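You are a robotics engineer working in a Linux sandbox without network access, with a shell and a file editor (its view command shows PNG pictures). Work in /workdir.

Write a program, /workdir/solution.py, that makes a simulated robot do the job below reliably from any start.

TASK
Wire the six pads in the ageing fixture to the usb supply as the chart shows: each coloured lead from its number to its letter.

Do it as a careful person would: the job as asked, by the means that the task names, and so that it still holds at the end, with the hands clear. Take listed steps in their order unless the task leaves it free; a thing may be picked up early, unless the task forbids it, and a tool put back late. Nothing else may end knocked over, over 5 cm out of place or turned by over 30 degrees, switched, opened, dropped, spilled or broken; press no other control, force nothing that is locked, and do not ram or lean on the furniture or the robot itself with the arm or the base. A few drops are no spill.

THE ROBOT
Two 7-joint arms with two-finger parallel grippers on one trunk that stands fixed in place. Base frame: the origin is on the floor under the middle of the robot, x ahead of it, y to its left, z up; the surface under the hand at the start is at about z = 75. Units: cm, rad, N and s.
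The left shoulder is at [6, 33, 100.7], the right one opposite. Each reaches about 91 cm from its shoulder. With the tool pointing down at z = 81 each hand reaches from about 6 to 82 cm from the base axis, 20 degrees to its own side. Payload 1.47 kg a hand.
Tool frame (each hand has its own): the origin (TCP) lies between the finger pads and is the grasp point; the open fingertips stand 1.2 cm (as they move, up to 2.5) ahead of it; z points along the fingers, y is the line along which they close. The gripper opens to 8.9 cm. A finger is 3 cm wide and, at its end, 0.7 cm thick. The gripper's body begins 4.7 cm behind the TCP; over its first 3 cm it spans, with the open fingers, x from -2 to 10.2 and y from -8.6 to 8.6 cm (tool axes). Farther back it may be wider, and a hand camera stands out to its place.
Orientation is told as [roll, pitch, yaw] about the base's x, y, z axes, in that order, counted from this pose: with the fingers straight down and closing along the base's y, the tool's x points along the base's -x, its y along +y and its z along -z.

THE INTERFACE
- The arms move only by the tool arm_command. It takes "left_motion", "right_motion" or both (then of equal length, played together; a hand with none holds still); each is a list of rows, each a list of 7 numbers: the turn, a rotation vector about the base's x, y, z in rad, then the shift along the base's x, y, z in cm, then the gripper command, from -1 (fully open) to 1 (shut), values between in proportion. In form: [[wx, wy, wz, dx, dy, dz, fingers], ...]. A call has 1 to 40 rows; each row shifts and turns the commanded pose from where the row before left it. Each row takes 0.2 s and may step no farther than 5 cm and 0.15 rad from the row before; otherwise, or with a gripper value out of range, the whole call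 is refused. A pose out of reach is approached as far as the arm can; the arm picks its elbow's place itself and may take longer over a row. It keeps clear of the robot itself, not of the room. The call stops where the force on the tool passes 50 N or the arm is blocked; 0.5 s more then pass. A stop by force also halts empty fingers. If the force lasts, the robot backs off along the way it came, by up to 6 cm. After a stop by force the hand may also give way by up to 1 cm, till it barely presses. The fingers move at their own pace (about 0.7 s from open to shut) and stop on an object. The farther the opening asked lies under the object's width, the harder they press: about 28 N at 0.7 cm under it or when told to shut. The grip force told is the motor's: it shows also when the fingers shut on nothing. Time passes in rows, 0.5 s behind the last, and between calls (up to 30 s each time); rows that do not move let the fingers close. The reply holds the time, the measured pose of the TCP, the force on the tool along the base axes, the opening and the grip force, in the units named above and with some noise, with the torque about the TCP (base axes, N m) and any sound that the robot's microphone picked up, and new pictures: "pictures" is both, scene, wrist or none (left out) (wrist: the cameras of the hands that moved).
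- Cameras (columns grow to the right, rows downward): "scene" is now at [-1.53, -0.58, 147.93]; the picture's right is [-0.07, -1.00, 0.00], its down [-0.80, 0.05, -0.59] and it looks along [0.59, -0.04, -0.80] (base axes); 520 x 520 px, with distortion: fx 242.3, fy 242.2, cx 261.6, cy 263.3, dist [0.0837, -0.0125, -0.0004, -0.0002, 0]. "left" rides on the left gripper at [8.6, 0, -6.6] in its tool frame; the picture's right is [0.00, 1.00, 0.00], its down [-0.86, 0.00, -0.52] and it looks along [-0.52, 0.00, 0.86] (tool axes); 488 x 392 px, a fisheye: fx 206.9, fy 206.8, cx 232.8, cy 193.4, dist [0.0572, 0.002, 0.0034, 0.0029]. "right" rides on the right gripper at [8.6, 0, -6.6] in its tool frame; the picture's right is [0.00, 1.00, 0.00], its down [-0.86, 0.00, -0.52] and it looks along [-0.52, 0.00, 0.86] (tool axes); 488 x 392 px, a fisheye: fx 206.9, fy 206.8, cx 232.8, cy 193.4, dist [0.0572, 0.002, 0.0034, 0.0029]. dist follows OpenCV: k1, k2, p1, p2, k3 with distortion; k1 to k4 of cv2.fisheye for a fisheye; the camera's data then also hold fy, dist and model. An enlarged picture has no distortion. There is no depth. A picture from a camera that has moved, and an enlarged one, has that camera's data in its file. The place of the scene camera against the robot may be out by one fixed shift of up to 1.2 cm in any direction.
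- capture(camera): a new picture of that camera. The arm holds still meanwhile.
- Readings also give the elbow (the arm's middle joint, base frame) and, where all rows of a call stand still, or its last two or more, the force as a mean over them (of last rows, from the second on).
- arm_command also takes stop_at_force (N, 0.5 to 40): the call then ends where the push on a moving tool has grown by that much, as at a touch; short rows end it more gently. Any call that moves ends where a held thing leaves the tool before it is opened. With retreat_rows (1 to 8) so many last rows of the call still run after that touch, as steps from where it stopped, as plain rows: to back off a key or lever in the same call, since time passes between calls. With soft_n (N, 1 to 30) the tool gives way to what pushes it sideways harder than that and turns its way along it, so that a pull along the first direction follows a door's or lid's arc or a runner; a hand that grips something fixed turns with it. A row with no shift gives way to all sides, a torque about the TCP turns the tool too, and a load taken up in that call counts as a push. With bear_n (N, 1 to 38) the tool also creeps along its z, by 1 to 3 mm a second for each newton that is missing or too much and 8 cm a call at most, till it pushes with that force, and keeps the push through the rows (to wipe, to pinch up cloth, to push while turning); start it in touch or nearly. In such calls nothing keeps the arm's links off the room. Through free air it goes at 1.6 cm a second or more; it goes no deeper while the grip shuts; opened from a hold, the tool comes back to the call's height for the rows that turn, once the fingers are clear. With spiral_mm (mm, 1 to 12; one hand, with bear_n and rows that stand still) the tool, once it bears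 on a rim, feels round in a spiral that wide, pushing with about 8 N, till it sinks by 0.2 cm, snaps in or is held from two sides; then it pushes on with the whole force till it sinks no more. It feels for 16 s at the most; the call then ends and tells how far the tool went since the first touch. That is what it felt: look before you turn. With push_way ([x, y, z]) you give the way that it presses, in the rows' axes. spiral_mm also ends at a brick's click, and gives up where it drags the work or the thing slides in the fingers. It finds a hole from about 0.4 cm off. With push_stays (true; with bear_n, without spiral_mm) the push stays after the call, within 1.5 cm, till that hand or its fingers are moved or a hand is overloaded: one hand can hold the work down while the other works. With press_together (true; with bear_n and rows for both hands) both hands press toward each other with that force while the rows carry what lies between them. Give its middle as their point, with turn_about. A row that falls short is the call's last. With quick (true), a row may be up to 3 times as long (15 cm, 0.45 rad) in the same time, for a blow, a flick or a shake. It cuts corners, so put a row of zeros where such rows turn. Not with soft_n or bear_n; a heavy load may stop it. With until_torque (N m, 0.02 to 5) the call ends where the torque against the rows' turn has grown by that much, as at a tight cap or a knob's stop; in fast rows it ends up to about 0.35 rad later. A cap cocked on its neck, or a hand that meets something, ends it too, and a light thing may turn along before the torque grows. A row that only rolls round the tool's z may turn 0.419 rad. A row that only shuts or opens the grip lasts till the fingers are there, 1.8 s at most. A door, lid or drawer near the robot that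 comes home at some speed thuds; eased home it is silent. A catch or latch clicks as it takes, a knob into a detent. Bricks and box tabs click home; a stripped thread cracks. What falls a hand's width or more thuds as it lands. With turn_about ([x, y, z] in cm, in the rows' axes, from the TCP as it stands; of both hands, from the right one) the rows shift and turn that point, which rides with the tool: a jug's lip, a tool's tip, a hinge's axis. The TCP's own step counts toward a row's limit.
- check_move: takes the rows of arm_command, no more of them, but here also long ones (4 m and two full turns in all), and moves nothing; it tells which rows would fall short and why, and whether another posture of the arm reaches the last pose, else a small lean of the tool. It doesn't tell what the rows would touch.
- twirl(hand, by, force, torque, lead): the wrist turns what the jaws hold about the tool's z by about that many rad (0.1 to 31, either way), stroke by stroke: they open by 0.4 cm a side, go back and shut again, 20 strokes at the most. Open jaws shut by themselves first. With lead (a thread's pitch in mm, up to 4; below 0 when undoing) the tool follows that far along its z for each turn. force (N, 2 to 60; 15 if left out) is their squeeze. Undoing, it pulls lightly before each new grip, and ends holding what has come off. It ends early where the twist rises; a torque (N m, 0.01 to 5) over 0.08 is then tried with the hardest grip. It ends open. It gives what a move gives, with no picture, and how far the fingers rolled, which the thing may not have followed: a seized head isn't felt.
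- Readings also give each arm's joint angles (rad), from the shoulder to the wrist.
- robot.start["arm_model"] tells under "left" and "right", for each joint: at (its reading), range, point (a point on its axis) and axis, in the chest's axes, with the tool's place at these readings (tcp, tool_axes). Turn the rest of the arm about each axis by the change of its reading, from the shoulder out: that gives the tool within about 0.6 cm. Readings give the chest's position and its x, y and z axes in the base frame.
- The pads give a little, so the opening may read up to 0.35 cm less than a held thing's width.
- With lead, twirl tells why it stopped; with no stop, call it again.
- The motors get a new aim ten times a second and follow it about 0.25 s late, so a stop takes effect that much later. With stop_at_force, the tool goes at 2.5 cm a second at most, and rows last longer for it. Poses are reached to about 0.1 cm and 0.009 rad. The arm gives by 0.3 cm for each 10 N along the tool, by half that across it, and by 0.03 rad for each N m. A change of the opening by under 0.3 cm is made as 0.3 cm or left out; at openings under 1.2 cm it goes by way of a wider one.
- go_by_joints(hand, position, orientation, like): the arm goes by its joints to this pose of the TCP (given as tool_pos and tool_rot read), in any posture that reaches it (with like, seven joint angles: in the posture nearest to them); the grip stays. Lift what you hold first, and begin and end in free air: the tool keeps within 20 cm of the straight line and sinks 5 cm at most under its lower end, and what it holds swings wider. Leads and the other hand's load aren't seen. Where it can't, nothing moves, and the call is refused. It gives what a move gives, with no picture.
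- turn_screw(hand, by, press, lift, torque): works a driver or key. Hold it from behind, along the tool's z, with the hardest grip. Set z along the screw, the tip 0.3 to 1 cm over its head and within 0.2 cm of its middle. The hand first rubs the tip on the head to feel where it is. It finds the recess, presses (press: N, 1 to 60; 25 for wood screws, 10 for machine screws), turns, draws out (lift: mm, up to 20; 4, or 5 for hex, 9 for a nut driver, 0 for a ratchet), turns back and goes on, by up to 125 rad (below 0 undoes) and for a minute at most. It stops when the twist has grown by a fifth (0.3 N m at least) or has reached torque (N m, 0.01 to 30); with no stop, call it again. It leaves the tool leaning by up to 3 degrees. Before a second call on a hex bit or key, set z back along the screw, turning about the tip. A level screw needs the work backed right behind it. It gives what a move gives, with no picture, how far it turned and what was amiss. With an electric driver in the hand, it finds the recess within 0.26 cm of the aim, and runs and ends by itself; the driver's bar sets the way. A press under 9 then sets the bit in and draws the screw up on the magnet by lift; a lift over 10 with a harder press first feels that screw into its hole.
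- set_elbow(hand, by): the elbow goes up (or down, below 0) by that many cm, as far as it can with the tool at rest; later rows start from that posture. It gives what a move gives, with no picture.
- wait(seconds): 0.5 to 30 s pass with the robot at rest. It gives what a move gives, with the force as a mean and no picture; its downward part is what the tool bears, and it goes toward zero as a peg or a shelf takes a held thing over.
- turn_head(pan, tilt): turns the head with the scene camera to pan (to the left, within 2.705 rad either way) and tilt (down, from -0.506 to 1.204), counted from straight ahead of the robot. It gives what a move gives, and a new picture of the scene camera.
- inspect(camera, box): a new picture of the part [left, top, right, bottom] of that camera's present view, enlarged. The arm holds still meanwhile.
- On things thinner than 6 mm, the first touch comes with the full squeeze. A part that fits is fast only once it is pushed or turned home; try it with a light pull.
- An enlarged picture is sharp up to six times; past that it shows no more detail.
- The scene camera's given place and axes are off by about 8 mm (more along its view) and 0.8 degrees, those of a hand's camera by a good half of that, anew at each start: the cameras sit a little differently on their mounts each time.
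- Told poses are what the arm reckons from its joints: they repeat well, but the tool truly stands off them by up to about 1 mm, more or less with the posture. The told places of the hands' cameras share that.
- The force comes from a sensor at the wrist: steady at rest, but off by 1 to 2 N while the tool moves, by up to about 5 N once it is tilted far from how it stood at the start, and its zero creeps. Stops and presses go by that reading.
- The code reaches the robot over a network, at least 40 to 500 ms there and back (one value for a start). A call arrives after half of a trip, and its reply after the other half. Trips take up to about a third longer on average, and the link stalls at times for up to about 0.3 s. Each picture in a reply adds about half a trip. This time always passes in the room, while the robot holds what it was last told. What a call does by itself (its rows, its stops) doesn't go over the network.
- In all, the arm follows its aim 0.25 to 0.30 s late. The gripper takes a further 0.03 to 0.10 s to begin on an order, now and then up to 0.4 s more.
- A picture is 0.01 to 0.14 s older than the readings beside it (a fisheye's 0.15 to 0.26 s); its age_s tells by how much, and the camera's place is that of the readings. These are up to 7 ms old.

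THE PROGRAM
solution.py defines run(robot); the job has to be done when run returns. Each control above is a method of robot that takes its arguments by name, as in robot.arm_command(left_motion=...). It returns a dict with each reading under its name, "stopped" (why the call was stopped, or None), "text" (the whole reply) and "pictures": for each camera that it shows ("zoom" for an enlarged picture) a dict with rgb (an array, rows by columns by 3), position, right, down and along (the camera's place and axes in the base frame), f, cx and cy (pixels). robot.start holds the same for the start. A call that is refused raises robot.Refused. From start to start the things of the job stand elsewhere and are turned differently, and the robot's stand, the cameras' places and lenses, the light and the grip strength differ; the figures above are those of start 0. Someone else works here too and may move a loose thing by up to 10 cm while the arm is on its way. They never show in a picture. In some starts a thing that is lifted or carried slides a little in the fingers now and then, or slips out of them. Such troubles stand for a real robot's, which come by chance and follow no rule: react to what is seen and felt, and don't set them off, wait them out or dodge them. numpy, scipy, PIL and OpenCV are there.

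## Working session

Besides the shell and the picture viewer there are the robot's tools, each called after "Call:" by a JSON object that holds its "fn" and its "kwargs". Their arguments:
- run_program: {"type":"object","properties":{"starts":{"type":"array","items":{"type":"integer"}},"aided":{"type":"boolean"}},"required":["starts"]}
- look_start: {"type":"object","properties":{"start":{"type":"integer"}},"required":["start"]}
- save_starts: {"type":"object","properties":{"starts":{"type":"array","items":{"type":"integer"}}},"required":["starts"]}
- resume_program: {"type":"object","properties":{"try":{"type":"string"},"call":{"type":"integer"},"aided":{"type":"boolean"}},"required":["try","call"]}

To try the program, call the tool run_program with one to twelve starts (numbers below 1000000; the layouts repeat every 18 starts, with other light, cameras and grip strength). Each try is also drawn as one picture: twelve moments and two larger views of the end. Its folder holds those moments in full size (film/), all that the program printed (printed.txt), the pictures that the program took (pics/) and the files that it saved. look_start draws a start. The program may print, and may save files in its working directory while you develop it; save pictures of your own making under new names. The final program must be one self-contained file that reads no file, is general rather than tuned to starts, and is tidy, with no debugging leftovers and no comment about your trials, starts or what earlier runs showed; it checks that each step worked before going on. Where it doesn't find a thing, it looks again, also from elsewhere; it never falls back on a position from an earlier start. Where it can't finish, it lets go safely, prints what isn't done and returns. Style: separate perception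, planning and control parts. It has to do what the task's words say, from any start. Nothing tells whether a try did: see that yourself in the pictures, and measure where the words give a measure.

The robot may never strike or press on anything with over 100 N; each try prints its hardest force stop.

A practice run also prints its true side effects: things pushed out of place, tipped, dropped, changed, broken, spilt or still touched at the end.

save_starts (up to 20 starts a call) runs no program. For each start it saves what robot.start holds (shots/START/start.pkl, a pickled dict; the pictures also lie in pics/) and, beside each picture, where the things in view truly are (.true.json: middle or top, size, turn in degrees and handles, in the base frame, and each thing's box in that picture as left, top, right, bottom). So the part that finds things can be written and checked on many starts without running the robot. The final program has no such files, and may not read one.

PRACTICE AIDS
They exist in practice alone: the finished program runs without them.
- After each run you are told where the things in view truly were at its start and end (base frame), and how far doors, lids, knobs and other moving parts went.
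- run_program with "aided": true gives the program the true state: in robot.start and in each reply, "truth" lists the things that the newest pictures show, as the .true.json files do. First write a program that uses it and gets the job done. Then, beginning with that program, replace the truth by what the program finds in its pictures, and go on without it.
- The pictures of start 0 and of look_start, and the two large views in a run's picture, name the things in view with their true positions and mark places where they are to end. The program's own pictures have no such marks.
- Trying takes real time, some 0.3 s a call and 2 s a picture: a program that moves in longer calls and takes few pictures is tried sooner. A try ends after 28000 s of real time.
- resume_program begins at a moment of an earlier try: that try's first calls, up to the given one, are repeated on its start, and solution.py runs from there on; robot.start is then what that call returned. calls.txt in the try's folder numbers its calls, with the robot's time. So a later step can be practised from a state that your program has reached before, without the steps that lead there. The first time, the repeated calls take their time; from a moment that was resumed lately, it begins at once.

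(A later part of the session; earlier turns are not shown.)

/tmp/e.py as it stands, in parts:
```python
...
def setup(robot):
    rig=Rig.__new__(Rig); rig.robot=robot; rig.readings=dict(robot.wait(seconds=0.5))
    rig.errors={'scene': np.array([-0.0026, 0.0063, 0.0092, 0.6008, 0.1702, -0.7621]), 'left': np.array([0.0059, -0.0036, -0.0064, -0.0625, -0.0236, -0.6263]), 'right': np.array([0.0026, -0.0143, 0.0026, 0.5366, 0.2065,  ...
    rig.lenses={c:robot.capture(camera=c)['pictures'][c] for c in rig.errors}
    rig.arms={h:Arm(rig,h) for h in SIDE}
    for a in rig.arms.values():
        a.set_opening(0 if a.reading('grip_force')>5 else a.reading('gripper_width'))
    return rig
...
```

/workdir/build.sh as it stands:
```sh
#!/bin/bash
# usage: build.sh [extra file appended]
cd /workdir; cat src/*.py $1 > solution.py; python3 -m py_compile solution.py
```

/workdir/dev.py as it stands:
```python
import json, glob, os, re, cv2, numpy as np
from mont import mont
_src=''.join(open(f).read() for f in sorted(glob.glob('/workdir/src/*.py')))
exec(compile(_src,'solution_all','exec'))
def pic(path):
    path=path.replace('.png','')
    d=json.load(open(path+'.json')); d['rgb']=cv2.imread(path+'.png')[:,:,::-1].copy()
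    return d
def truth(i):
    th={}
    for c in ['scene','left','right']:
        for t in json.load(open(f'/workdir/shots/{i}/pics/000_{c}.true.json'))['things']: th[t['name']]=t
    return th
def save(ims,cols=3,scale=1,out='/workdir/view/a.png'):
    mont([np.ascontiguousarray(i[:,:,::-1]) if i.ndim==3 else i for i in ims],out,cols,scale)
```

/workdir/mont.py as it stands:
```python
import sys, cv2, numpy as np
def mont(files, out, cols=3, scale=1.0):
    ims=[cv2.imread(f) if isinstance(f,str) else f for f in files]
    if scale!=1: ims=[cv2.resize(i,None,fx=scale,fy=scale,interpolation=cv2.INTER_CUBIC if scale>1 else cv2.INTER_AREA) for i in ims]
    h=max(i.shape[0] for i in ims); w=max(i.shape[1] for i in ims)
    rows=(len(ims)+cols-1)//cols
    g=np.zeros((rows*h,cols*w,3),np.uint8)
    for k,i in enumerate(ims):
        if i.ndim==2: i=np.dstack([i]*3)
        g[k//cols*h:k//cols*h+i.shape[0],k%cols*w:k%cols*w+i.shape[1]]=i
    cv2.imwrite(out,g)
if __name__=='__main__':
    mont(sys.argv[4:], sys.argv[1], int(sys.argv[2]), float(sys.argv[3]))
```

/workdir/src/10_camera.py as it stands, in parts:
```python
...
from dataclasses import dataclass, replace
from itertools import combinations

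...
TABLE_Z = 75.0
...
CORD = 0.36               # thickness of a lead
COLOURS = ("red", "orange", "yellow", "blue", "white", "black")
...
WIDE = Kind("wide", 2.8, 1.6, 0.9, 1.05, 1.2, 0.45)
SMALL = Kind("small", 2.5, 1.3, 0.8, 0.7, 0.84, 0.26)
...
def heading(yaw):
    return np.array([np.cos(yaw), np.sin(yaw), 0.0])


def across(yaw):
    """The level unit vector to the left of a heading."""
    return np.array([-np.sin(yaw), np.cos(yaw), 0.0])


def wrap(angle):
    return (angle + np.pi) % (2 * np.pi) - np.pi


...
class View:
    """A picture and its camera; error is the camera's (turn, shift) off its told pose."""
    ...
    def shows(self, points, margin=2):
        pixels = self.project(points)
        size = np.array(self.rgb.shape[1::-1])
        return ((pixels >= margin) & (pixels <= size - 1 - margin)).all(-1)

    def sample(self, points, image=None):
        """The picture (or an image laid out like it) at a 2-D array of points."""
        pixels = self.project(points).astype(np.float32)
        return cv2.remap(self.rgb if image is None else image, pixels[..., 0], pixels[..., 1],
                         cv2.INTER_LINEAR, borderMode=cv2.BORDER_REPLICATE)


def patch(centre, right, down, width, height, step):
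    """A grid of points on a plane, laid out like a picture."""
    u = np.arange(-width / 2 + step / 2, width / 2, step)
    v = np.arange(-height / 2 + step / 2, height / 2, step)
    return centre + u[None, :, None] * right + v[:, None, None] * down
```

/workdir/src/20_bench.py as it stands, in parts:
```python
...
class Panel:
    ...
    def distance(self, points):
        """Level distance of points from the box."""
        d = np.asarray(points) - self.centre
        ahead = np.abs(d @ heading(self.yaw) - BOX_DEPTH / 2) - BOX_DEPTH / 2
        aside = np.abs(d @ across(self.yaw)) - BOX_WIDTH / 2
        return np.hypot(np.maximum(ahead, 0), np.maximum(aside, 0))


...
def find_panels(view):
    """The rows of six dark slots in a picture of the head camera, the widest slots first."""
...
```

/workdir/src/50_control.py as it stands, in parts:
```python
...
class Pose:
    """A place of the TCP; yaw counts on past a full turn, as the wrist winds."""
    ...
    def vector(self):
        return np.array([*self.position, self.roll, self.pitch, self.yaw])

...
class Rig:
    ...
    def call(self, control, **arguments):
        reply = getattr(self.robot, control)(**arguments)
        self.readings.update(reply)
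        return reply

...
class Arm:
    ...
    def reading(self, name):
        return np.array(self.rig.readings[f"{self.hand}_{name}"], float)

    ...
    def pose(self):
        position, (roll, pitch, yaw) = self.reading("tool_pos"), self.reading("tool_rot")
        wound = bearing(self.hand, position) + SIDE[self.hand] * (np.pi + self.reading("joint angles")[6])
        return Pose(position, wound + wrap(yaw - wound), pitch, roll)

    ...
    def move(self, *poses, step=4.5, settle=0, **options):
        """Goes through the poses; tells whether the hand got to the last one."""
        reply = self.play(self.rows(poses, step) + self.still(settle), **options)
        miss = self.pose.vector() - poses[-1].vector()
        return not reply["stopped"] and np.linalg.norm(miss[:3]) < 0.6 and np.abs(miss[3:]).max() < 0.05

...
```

```bash
cd /workdir && cat > src/30_plugs.py <<'EOF'
# =============================================================================
# Perception: the leads on the table
# =============================================================================

@dataclass
class Plug:
    """A loose plug: the middle of its body and the way its tip points."""
    colour: str
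    kind: Kind
    centre: np.ndarray
    yaw: float
    score: float = 0.0

    def parts(self):
        """Body, tip and sleeve, each as (middle along the plug, length, width, height)."""
        k = self.kind
        return ((0.0, k.length, k.width, k.height),
                ((k.length + k.tip_length) / 2, k.tip_length, k.tip_width, k.tip_height),
                (-k.length / 2 - k.sleeve, 2 * k.sleeve, 1.2 * CORD, 1.2 * CORD))


def ramp(values, middle, width):
    return np.clip((values - middle) / width + 0.5, 0, 1)


def is_mat(hue, saturation):
    return (hue > 140) & (hue < 200) & (saturation > 0.35)


def levelled(view):
    """The picture, with its exposure evened out by the green mat."""
    rgb = view.rgb.astype(np.float32) / 255
    hue, saturation, value = cv2.split(cv2.cvtColor(rgb, cv2.COLOR_RGB2HSV))
    mat = is_mat(hue, saturation) & (value > 0.15)
    return rgb * np.float32(0.6 / np.percentile(value[mat], 60) if mat.any() else 1)


def colour_shares(rgb):
    """How far each pixel shows each lead's colour, bare metal and the mat."""
    hue, saturation, value = cv2.split(cv2.cvtColor(rgb, cv2.COLOR_RGB2HSV))
    lit, strong = ramp(saturation * value, 0.085, 0.04), ramp(saturation, 0.36, 0.16)
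    bands = {"red": (-40, 12), "orange": (12, 36), "yellow": (36, 110), "mat": (110, 203), "blue": (203, 320)}
    hue = (hue + 40) % 360 - 40
    shares = {name: lit * strong * ((hue >= low) & (hue < high)) for name, (low, high) in bands.items()}
    neutral = 1 - lit * strong
    shares["white"] = neutral * ramp(value, 0.55, 0.15)
    shares["black"] = neutral * (1 - ramp(value, 0.38, 0.1))
    shares["metal"] = neutral - shares["white"] - shares["black"]
    return shares


class TableMap:
    """The table from above, out of pictures taken from one place; rows run along x."""

    def __init__(self, views, panels, centre, size, step):
        self.eye, self.step = views[0].position, step
        level = np.array([centre[0], centre[1], TABLE_Z + WIDE.height / 2])
        self.points = patch(level, across(0.0), heading(0.0), size[1], size[0], step)
        rgb = np.zeros(self.points.shape, np.float32)
        seen = np.zeros(rgb.shape[:2], bool)
        for view in views:
            inside = view.shows(self.points)
            rgb[inside] = view.sample(self.points, levelled(view))[inside]
            seen |= inside
        self.rgb = rgb
        shares = colour_shares(rgb)
        disc = np.ones((int(4.5 / step) | 1,) * 2, np.uint8)
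        table = cv2.morphologyEx(np.uint8(shares["mat"] > 0.5), cv2.MORPH_CLOSE, disc) > 0
        self.table = table & seen & np.all([panel.distance(self.points) > 0.3 for panel in panels], 0)
        self.shares = {name: np.float32(share * self.table) for name, share in shares.items()}

    def at(self, image, points):
        """An image laid out like the map, at the points."""
        cells = (np.asarray(points)[..., :2] - self.points[0, 0, :2]) / self.step
        return ndimage.map_coordinates(image, np.moveaxis(cells, -1, 0), order=1)

    def window(self, centre, radius):
        low, high = ((centre[:2] + side * radius - self.points[0, 0, :2]) / self.step for side in (-1, 1))
        return tuple(slice(max(int(a), 0), max(int(b) + 1, 0)) for a, b in zip(low, high))

    def outlines(self, plug, points, margin=0.0):
        """How far each of the plug's parts hides the points from the eye."""
        axes = np.array([heading(plug.yaw), across(plug.yaw)])
        sight = plug.centre - self.eye
        slope = np.append(axes @ sight / -sight[2], 0.0)
        normal = np.array([-slope[1], slope[0]]) / (np.linalg.norm(slope) + 1e-9)
        u, v = np.moveaxis((points - plug.centre) @ axes.T, -1, 0)
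        found = []
        for middle, length, width, height in plug.parts():
            outside = np.maximum.reduce([
                np.abs(u - middle) - (length + height * abs(slope[0])) / 2,
                np.abs(v) - (width + height * abs(slope[1])) / 2,
                np.abs((u - middle) * normal[0] + v * normal[1]) - np.abs(normal) @ [length, width] / 2])
            found.append(np.float32(1 - ramp(outside, margin, 2 * self.step)))
        return found[0], found[1] * (1 - found[0]), found[2] * (1 - found[0])

    def evidence(self, colour, where):
        """How much each cell of a window speaks for a plug's body, tip and sleeve."""
        own, mat = self.shares[colour][where], self.shares["mat"][where] + ~self.table[where]
        neutral = sum(self.shares[name][where] for name in ("white", "black", "metal"))
        if colour in ("white", "black"):
            return own - mat, 0.6 * (neutral - mat) - 0.3 * own, 1.5 * own - mat
        return own - mat - 0.5 * neutral, 0.6 * (neutral - mat) - 0.3 * own, 1.5 * own - mat

    def fit_plug(self, colour, kind, near):
        """The plug of that colour and kind that best fits the map near a point."""
        where = self.window(near, 4.6)
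        points, evidence = self.points[where], self.evidence(colour, where)
        skip = max(int(0.15 / self.step), 1)
        coarse = [np.ascontiguousarray(layer[::skip, ::skip], np.float32) for layer in evidence]
        grid = patch(near, across(0.0), heading(0.0), 6.2, 6.2, self.step * skip)
        if np.any(np.less(coarse[0].shape, grid.shape[:2])):
            return Plug(colour, kind, near, 0.0)
        guesses = []
        for yaw in np.radians(np.arange(0, 360, 10)):
            masks = self.outlines(Plug(colour, kind, near, yaw), grid)
            scores = sum(cv2.matchTemplate(layer, mask, cv2.TM_CCORR) for layer, mask in zip(coarse, masks))
            row, column = np.unravel_index(scores.argmax(), scores.shape)
            guesses.append((scores.max(), *(points[row * skip, column * skip] + near - grid[0, 0])[:2], yaw))
        guess = np.array(max(guesses)[1:])

        def posed(x, score=0.0):
            return Plug(colour, kind, np.array([x[0], x[1], TABLE_Z + kind.height / 2]), wrap(x[2]), score)

        close = sum(self.outlines(posed(guess), points, 0.5)) > 0
        points, evidence = points[close], [layer[close] for layer in evidence]

        def misfit(x):
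            return -sum(mask @ layer for mask, layer in zip(self.outlines(posed(x), points), evidence)) * self.step ** 2

        result = minimize(misfit, guess, method="Nelder-Mead", options={
            "initial_simplex": np.vstack([guess, guess + 0.08 * np.eye(3)]), "xatol": 0.005, "fatol": 0.01})
        return posed(result.x, -result.fun)

    def plugs(self, colour, kinds):
        """The loose plugs of a colour, one of each kind at the most."""
        thick = cv2.GaussianBlur(self.shares[colour], (0, 0), 0.55 / self.step)
        spots = []
        while len(spots) < len(kinds) + 2 and thick.max() > 0.45:
            near = self.points[np.unravel_index(thick.argmax(), thick.shape)]
            spots.append([self.fit_plug(colour, kind, near) for kind in kinds])
            where = self.window(near, 5.0)
            taken = self.outlines(max(spots[-1], key=lambda plug: plug.score), self.points[where], 0.5)[0]
            thick[where] *= (taken == 0) & (np.linalg.norm(self.points[where] - near, axis=-1) > 1.0)
        options = [[None] + [spot[i] for spot in spots if spot[i].score > 0.5 * kind.length * kind.width]
                   for i, kind in enumerate(kinds)]
        choices = [[plug for plug in choice if plug] for choice in product(*options)]
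        return max((plugs for plugs in choices
                    if all(np.linalg.norm(a.centre - b.centre) > 1.2 for a, b in combinations(plugs, 2))),
                   key=lambda plugs: sum(plug.score for plug in plugs))
EOF
sed -i 's/from itertools import combinations/from itertools import combinations, product/' src/10_camera.py
cat > t6.py <<'EOF'
from dev import *
import sys,time
def draw(m,plugs):
    im=np.clip(m.rgb*255,0,255).astype(np.uint8).copy()
    im[~m.table]//=2
    for p in plugs:
        for mid,l,w,h in p.parts():
            c=[p.centre+heading(p.yaw)*(mid+a*l/2)+across(p.yaw)*b*w/2 for a,b in((1,1),(1,-1),(-1,-1),(-1,1))]
            px=((np.array(c)[:,:2]-m.points[0,0,:2])/m.step)[:,::-1]
            cv2.polylines(im,[np.int32(px*16)],True,(255,0,255) if p.kind is WIDE else (0,255,0),1,cv2.LINE_AA,4)
    return im[::-1,::-1]
if __name__=='__main__':
  ims=[]
  for i in map(int,sys.argv[1:]):
    th=truth(i); vs=[View(pic(z)) for z in sorted(glob.glob(f'survey/{i}/*zoom.png'))]
    ps=find_panels(vs[0]); mid=(ps[0].centre+ps[1].centre)/2
    t=time.time()
    m=TableMap(vs,ps,mid-[16,0,0],(40,90),0.08)
    plugs=[p for c in COLOURS for p in m.plugs(c,(WIDE,SMALL))]
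    err=np.array([[*(p.centre-th[n]['centre'])[:2],np.degrees(wrap(p.yaw-np.radians(th[n]['yaw']+90)))] for p in plugs for n in [f'{p.kind.name} {p.colour} plug'] if n in th])
    med=np.median(err,0); dev=np.abs(err-med).max(0)
    gaps=sorted(round(float(min(q.distance(p.centre) for q in ps)),1) for p in plugs)[:3]
    print(i,len(plugs),'%.1fs'%(time.time()-t),med.round(2),dev.round(2),'minscore %.2f'%min(p.score/p.kind.length/p.kind.width for p in plugs),gaps)
    ims.append(draw(m,plugs))
  save(ims[:4],2,0.75)
EOF
python3 t6.py $(seq 0 17)
```

```text
0 12 4.8s [0.63 1.13 0.47] [0.24 0.21 2.76] minscore 1.16 [4.9, 5.2, 7.4]
1 12 4.4s [-1.    0.42 -0.99] [0.32 0.21 1.87] minscore 0.72 [3.2, 4.6, 6.6]
2 12 4.2s [ 0.89 -0.98  1.28] [0.39 0.22 2.92] minscore 1.05 [3.6, 3.7, 7.7]
3 12 3.3s [ 0.77 -0.26  0.68] [0.48 0.36 2.44] minscore 0.95 [2.3, 4.1, 6.4]
4 12 3.2s [ 0.34 -0.72  0.54] [0.38 0.81 1.63] minscore 1.09 [3.7, 5.8, 7.7]
5 12 4.2s [-0.05 -0.05 -2.07] [0.44 0.29 2.44] minscore 0.90 [2.7, 4.5, 6.7]
6 12 3.8s [-0.03  0.95  0.92] [0.15 0.21 2.81] minscore 0.87 [3.7, 4.1, 7.6]
7 12 3.3s [ 0.03 -0.32 -0.46] [0.35 0.43 2.67] minscore 0.62 [4.7, 5.6, 8.7]
8 12 3.6s [-1.81  0.46  0.36] [0.27 0.28 2.54] minscore 0.94 [3.4, 4.7, 5.0]
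9 12 3.5s [-1.58  0.3   0.16] [0.32 0.32 1.76] minscore 0.73 [3.7, 4.8, 7.8]
10 12 4.0s [ 1.33 -0.4   0.19] [0.13 0.19 2.72] minscore 0.92 [3.7, 4.7, 7.6]
11 12 3.9s [0.03 0.64 0.02] [0.1  0.15 2.26] minscore 1.08 [4.9, 6.2, 9.0]
12 12 3.3s [-1.75 -0.37  0.79] [0.32 0.61 3.28] minscore 1.00 [3.4, 4.6, 7.1]
13 12 4.4s [1.87 1.7  0.25] [0.41 0.26 2.84] minscore 1.00 [4.5, 5.4, 8.5]
14 12 4.8s [ 0.75 -0.54  0.02] [0.3  0.19 2.95] minscore 0.91 [4.0, 4.9, 8.1]
15 12 4.1s [-0.96 -0.72  1.29] [0.23 0.24 2.01] minscore 1.27 [3.5, 5.2, 7.6]
16 12 5.0s [ 1.69 -0.15  0.49] [0.33 0.24 2.78] minscore 0.95 [4.2, 4.7, 5.9]
17 12 3.7s [-0.34 -0.5  -0.37] [0.41 0.33 2.38] minscore 0.92 [3.8, 4.7, 7.8]
```

```bash
cd /workdir && rm -f view/a.png; python3 t6.py 1 7 13 16 >/dev/null
```

```text
(no output)
```

View /workdir/view/a.png

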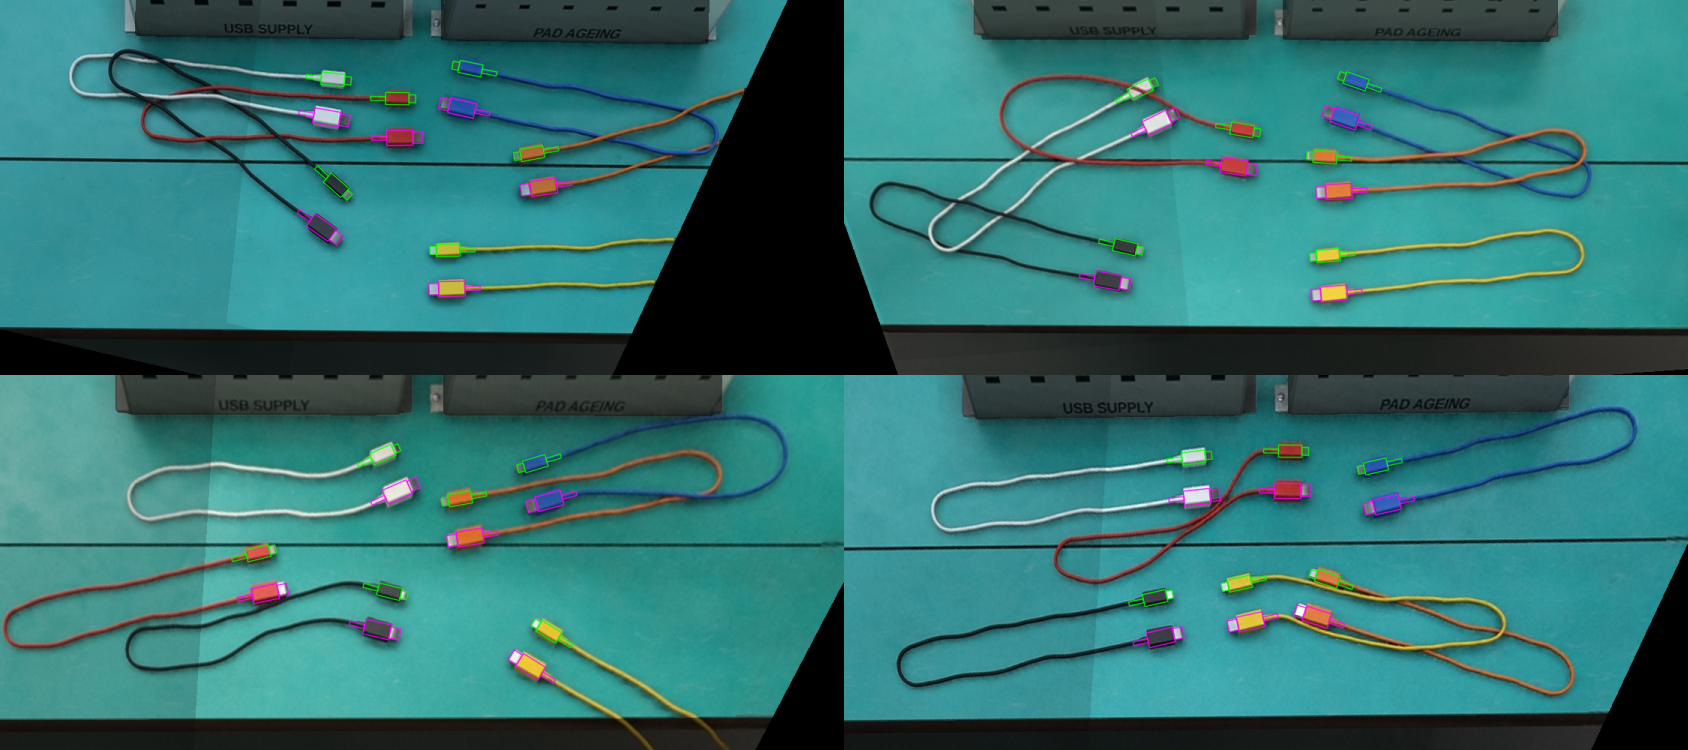

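```bash
cd /workdir; python3 - <<'EOF'
from dev import *
print([(i,ps[0].centre[:2].round().astype(int).tolist(),round(float(np.degrees(ps[0].yaw)))) for i in range(18) for ps in [find_panels(View(pic(sorted(glob.glob(f'survey/{i}/*zoom.png'))[0])))]])
EOF
cat > exp5.py <<'EOF'
def check(arm,poses):
    rows=[];last=arm.pose
    for p in poses:
        n=int(abs(p.yaw-last.yaw)/2)+1
        for i in range(n): rows.append([0,0,(p.yaw-last.yaw)/n,*((p.position-last.position)/n).tolist(),-1])
        last=p
    return arm.rig.robot.check_move(**{arm.hand+'_motion':rows})
def run(robot):
    rig=setup(robot); L,R=rig.arms['left'],rig.arms['right']
    r=check(L,[Pose(np.array([50,33,85.]),0),Pose(np.array([58,40,81.5]),0)]); print(r.keys(), r['text'])
    r=check(L,[Pose(np.array([50,13,85.]),0),Pose(np.array([58,10,81.5]),0)]); print(r['text'])
    for x in (48,58,68):
        print(x,[(y,'short' not in check(L,[Pose(np.array([50,10,85.]),1),Pose(np.array([x,y,81.5]),0)])['text'].replace('no row would fall short','')) for y in (-10,-5,0,5,25,30,35,40,45)])
    L.move(Pose(np.array([50,10,85.]),1))
    for y in (20,30,35,40,45):
        ok=L.move(Pose(np.array([56,y,85.]),0),settle=1); print(y,ok,L.pose.vector().round(2),L.reading('joint angles'),L.reading('elbow'))
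    L.rig.call('set_elbow',hand='left',by=-8); print(L.reading('joint angles'),L.reading('elbow'))
    ok=L.move(Pose(np.array([56,45,85.]),0),settle=1); print(y,ok,L.pose.vector().round(2),L.reading('joint angles'),L.reading('elbow'))
EOF
cat expbase.py exp5.py > /tmp/e.py && ./build.sh /tmp/e.py
```

```text
[(0, [64, 12], 0), (1, [63, 1], -1), (2, [65, 5], 1), (3, [59, 10], 1), (4, [54, 10], 0), (5, [58, 10], -1), (6, [58, 22], 1), (7, [53, 15], 0), (8, [56, 21], 0), (9, [52, 11], 0), (10, [65, 15], 0), (11, [59, 16], 0), (12, [51, 20], 0), (13, [71, 3], 0), (14, [64, 5], 0), (15, [57, 10], 1), (16, [70, 6], 1), (17, [58, 15], 0)]
```

Call:
{"fn": "resume_program", "kwargs": {"try": "009_start0", "call": 32}}

```text
start 0: the program ran to its end; ended at 93 s after 41 calls; force stops 0; side effects: none; picture: runs/013_start0/film.png
truly, at the start (base frame, cm): red test lead middle [50.3, 7.9, 75.2]; wide red plug middle [52.2, -7.4, 75.4], turned -168.0 degrees; small red plug middle [56.3, -6.5, 75.4], turned -168.0 degrees; yellow test lead middle [35.0, -20.1, 75.2]; wide yellow plug middle [37.8, -4.8, 75.4], turned -18.0 degrees; small yellow plug middle [41.8, -6.1, 75.4], turned -18.0 degrees; blue test lead middle [57.2, -34.3, 75.2]; wide blue plug middle [54.6, -19.9, 75.4], turned 18.0 degrees; small blue plug middle [58.6, -18.6, 75.4], turned 18.0 degrees; white test lead middle [53.9, 22.0, 75.2]; wide white plug middle [54.0, 6.5, 75.4], turned -172.0 degrees; small white plug middle [58.2, 7.1, 75.4], turned -172.0 degrees; black test lead middle [37.7, 21.1, 75.2]; wide black plug middle [39.7, 5.7, 75.4], turned -165.0 degrees; small black plug middle [43.8, 6.8, 75.4], turned -165.0 degrees; orange test lead middle [40.1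, -28.9, 75.2]
truly, at the end (base frame, cm): red test lead middle [50.3, 7.9, 75.2]; wide red plug middle [52.2, -7.4, 75.4], turned -168.0 degrees; small red plug middle [56.3, -6.5, 75.4], turned -168.0 degrees; yellow test lead middle [35.0, -20.1, 75.2]; wide yellow plug middle [37.8, -4.8, 75.4], turned -18.0 degrees; small yellow plug middle [41.8, -6.1, 75.4], turned -18.0 degrees; blue test lead middle [57.2, -34.3, 75.2]; wide blue plug middle [54.6, -19.9, 75.4], turned 18.0 degrees; small blue plug middle [58.6, -18.6, 75.4], turned 18.0 degrees; white test lead middle [53.9, 22.0, 75.2]; wide white plug middle [54.0, 6.5, 75.4], turned -172.0 degrees; small white plug middle [58.2, 7.1, 75.4], turned -172.0 degrees; black test lead middle [37.7, 21.1, 75.2]; wide black plug middle [39.7, 5.7, 75.4], turned -165.0 degrees; small black plug middle [43.8, 6.8, 75.4], turned -165.0 degrees; orange test lead middle [40.1, -28.9, 75.2]
dict_keys(['stopped', 'text', 'every row is in reach', 'pictures']) every row is in reach
every row is in reach
48 [(-10, True), (-5, True), (0, True), (5, True), (25, True), (30, True), (35, True), (40, True), (45, True)]
58 [(-10, True), (-5, True), (0, True), (5, True), (25, True), (30, True), (35, True), (40, True), (45, True)]
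68 [(-10, False), (-5, False), (0, True), (5, True), (25, True), (30, True), (35, True), (40, True), (45, True)]
20 True [55.93 19.94 84.97 -0.   -0.   -0.  ] [ 0.787  0.347 -0.567  2.016  0.251  0.843 -3.067] [ 18.    25.02 126.81]
30 True [56.03 30.01 84.96  0.    0.    0.  ] [ 0.012  0.255  0.051  2.08  -0.019  0.806 -3.067] [ 18.4   32.6  127.71]
35 True [56.01 34.93 84.98  0.    0.    0.  ] [-0.466  0.276  0.447  2.082 -0.164  0.815 -3.061] [ 18.2   36.6  127.61]
40 True [55.96 40.03 85.03  0.    0.    0.  ] [-0.829  0.346  0.731  2.059 -0.309  0.843 -3.061] [ 17.8   40.71 126.91]
45 True [56.03 44.98 85.03  0.    0.   -0.  ] [-1.068  0.45   0.906  2.009 -0.456  0.895 -3.06 ] [ 17.21  44.81 125.69]
[-1.382  0.935  1.412  1.953 -1.009  1.222 -2.724] [ 15.61  55.71 117.42]
45 True [56.02 44.98 84.9   0.   -0.   -0.  ] [-1.379  0.934  1.407  1.951 -1.007  1.22  -2.726] [ 15.7   55.6  117.41]
```

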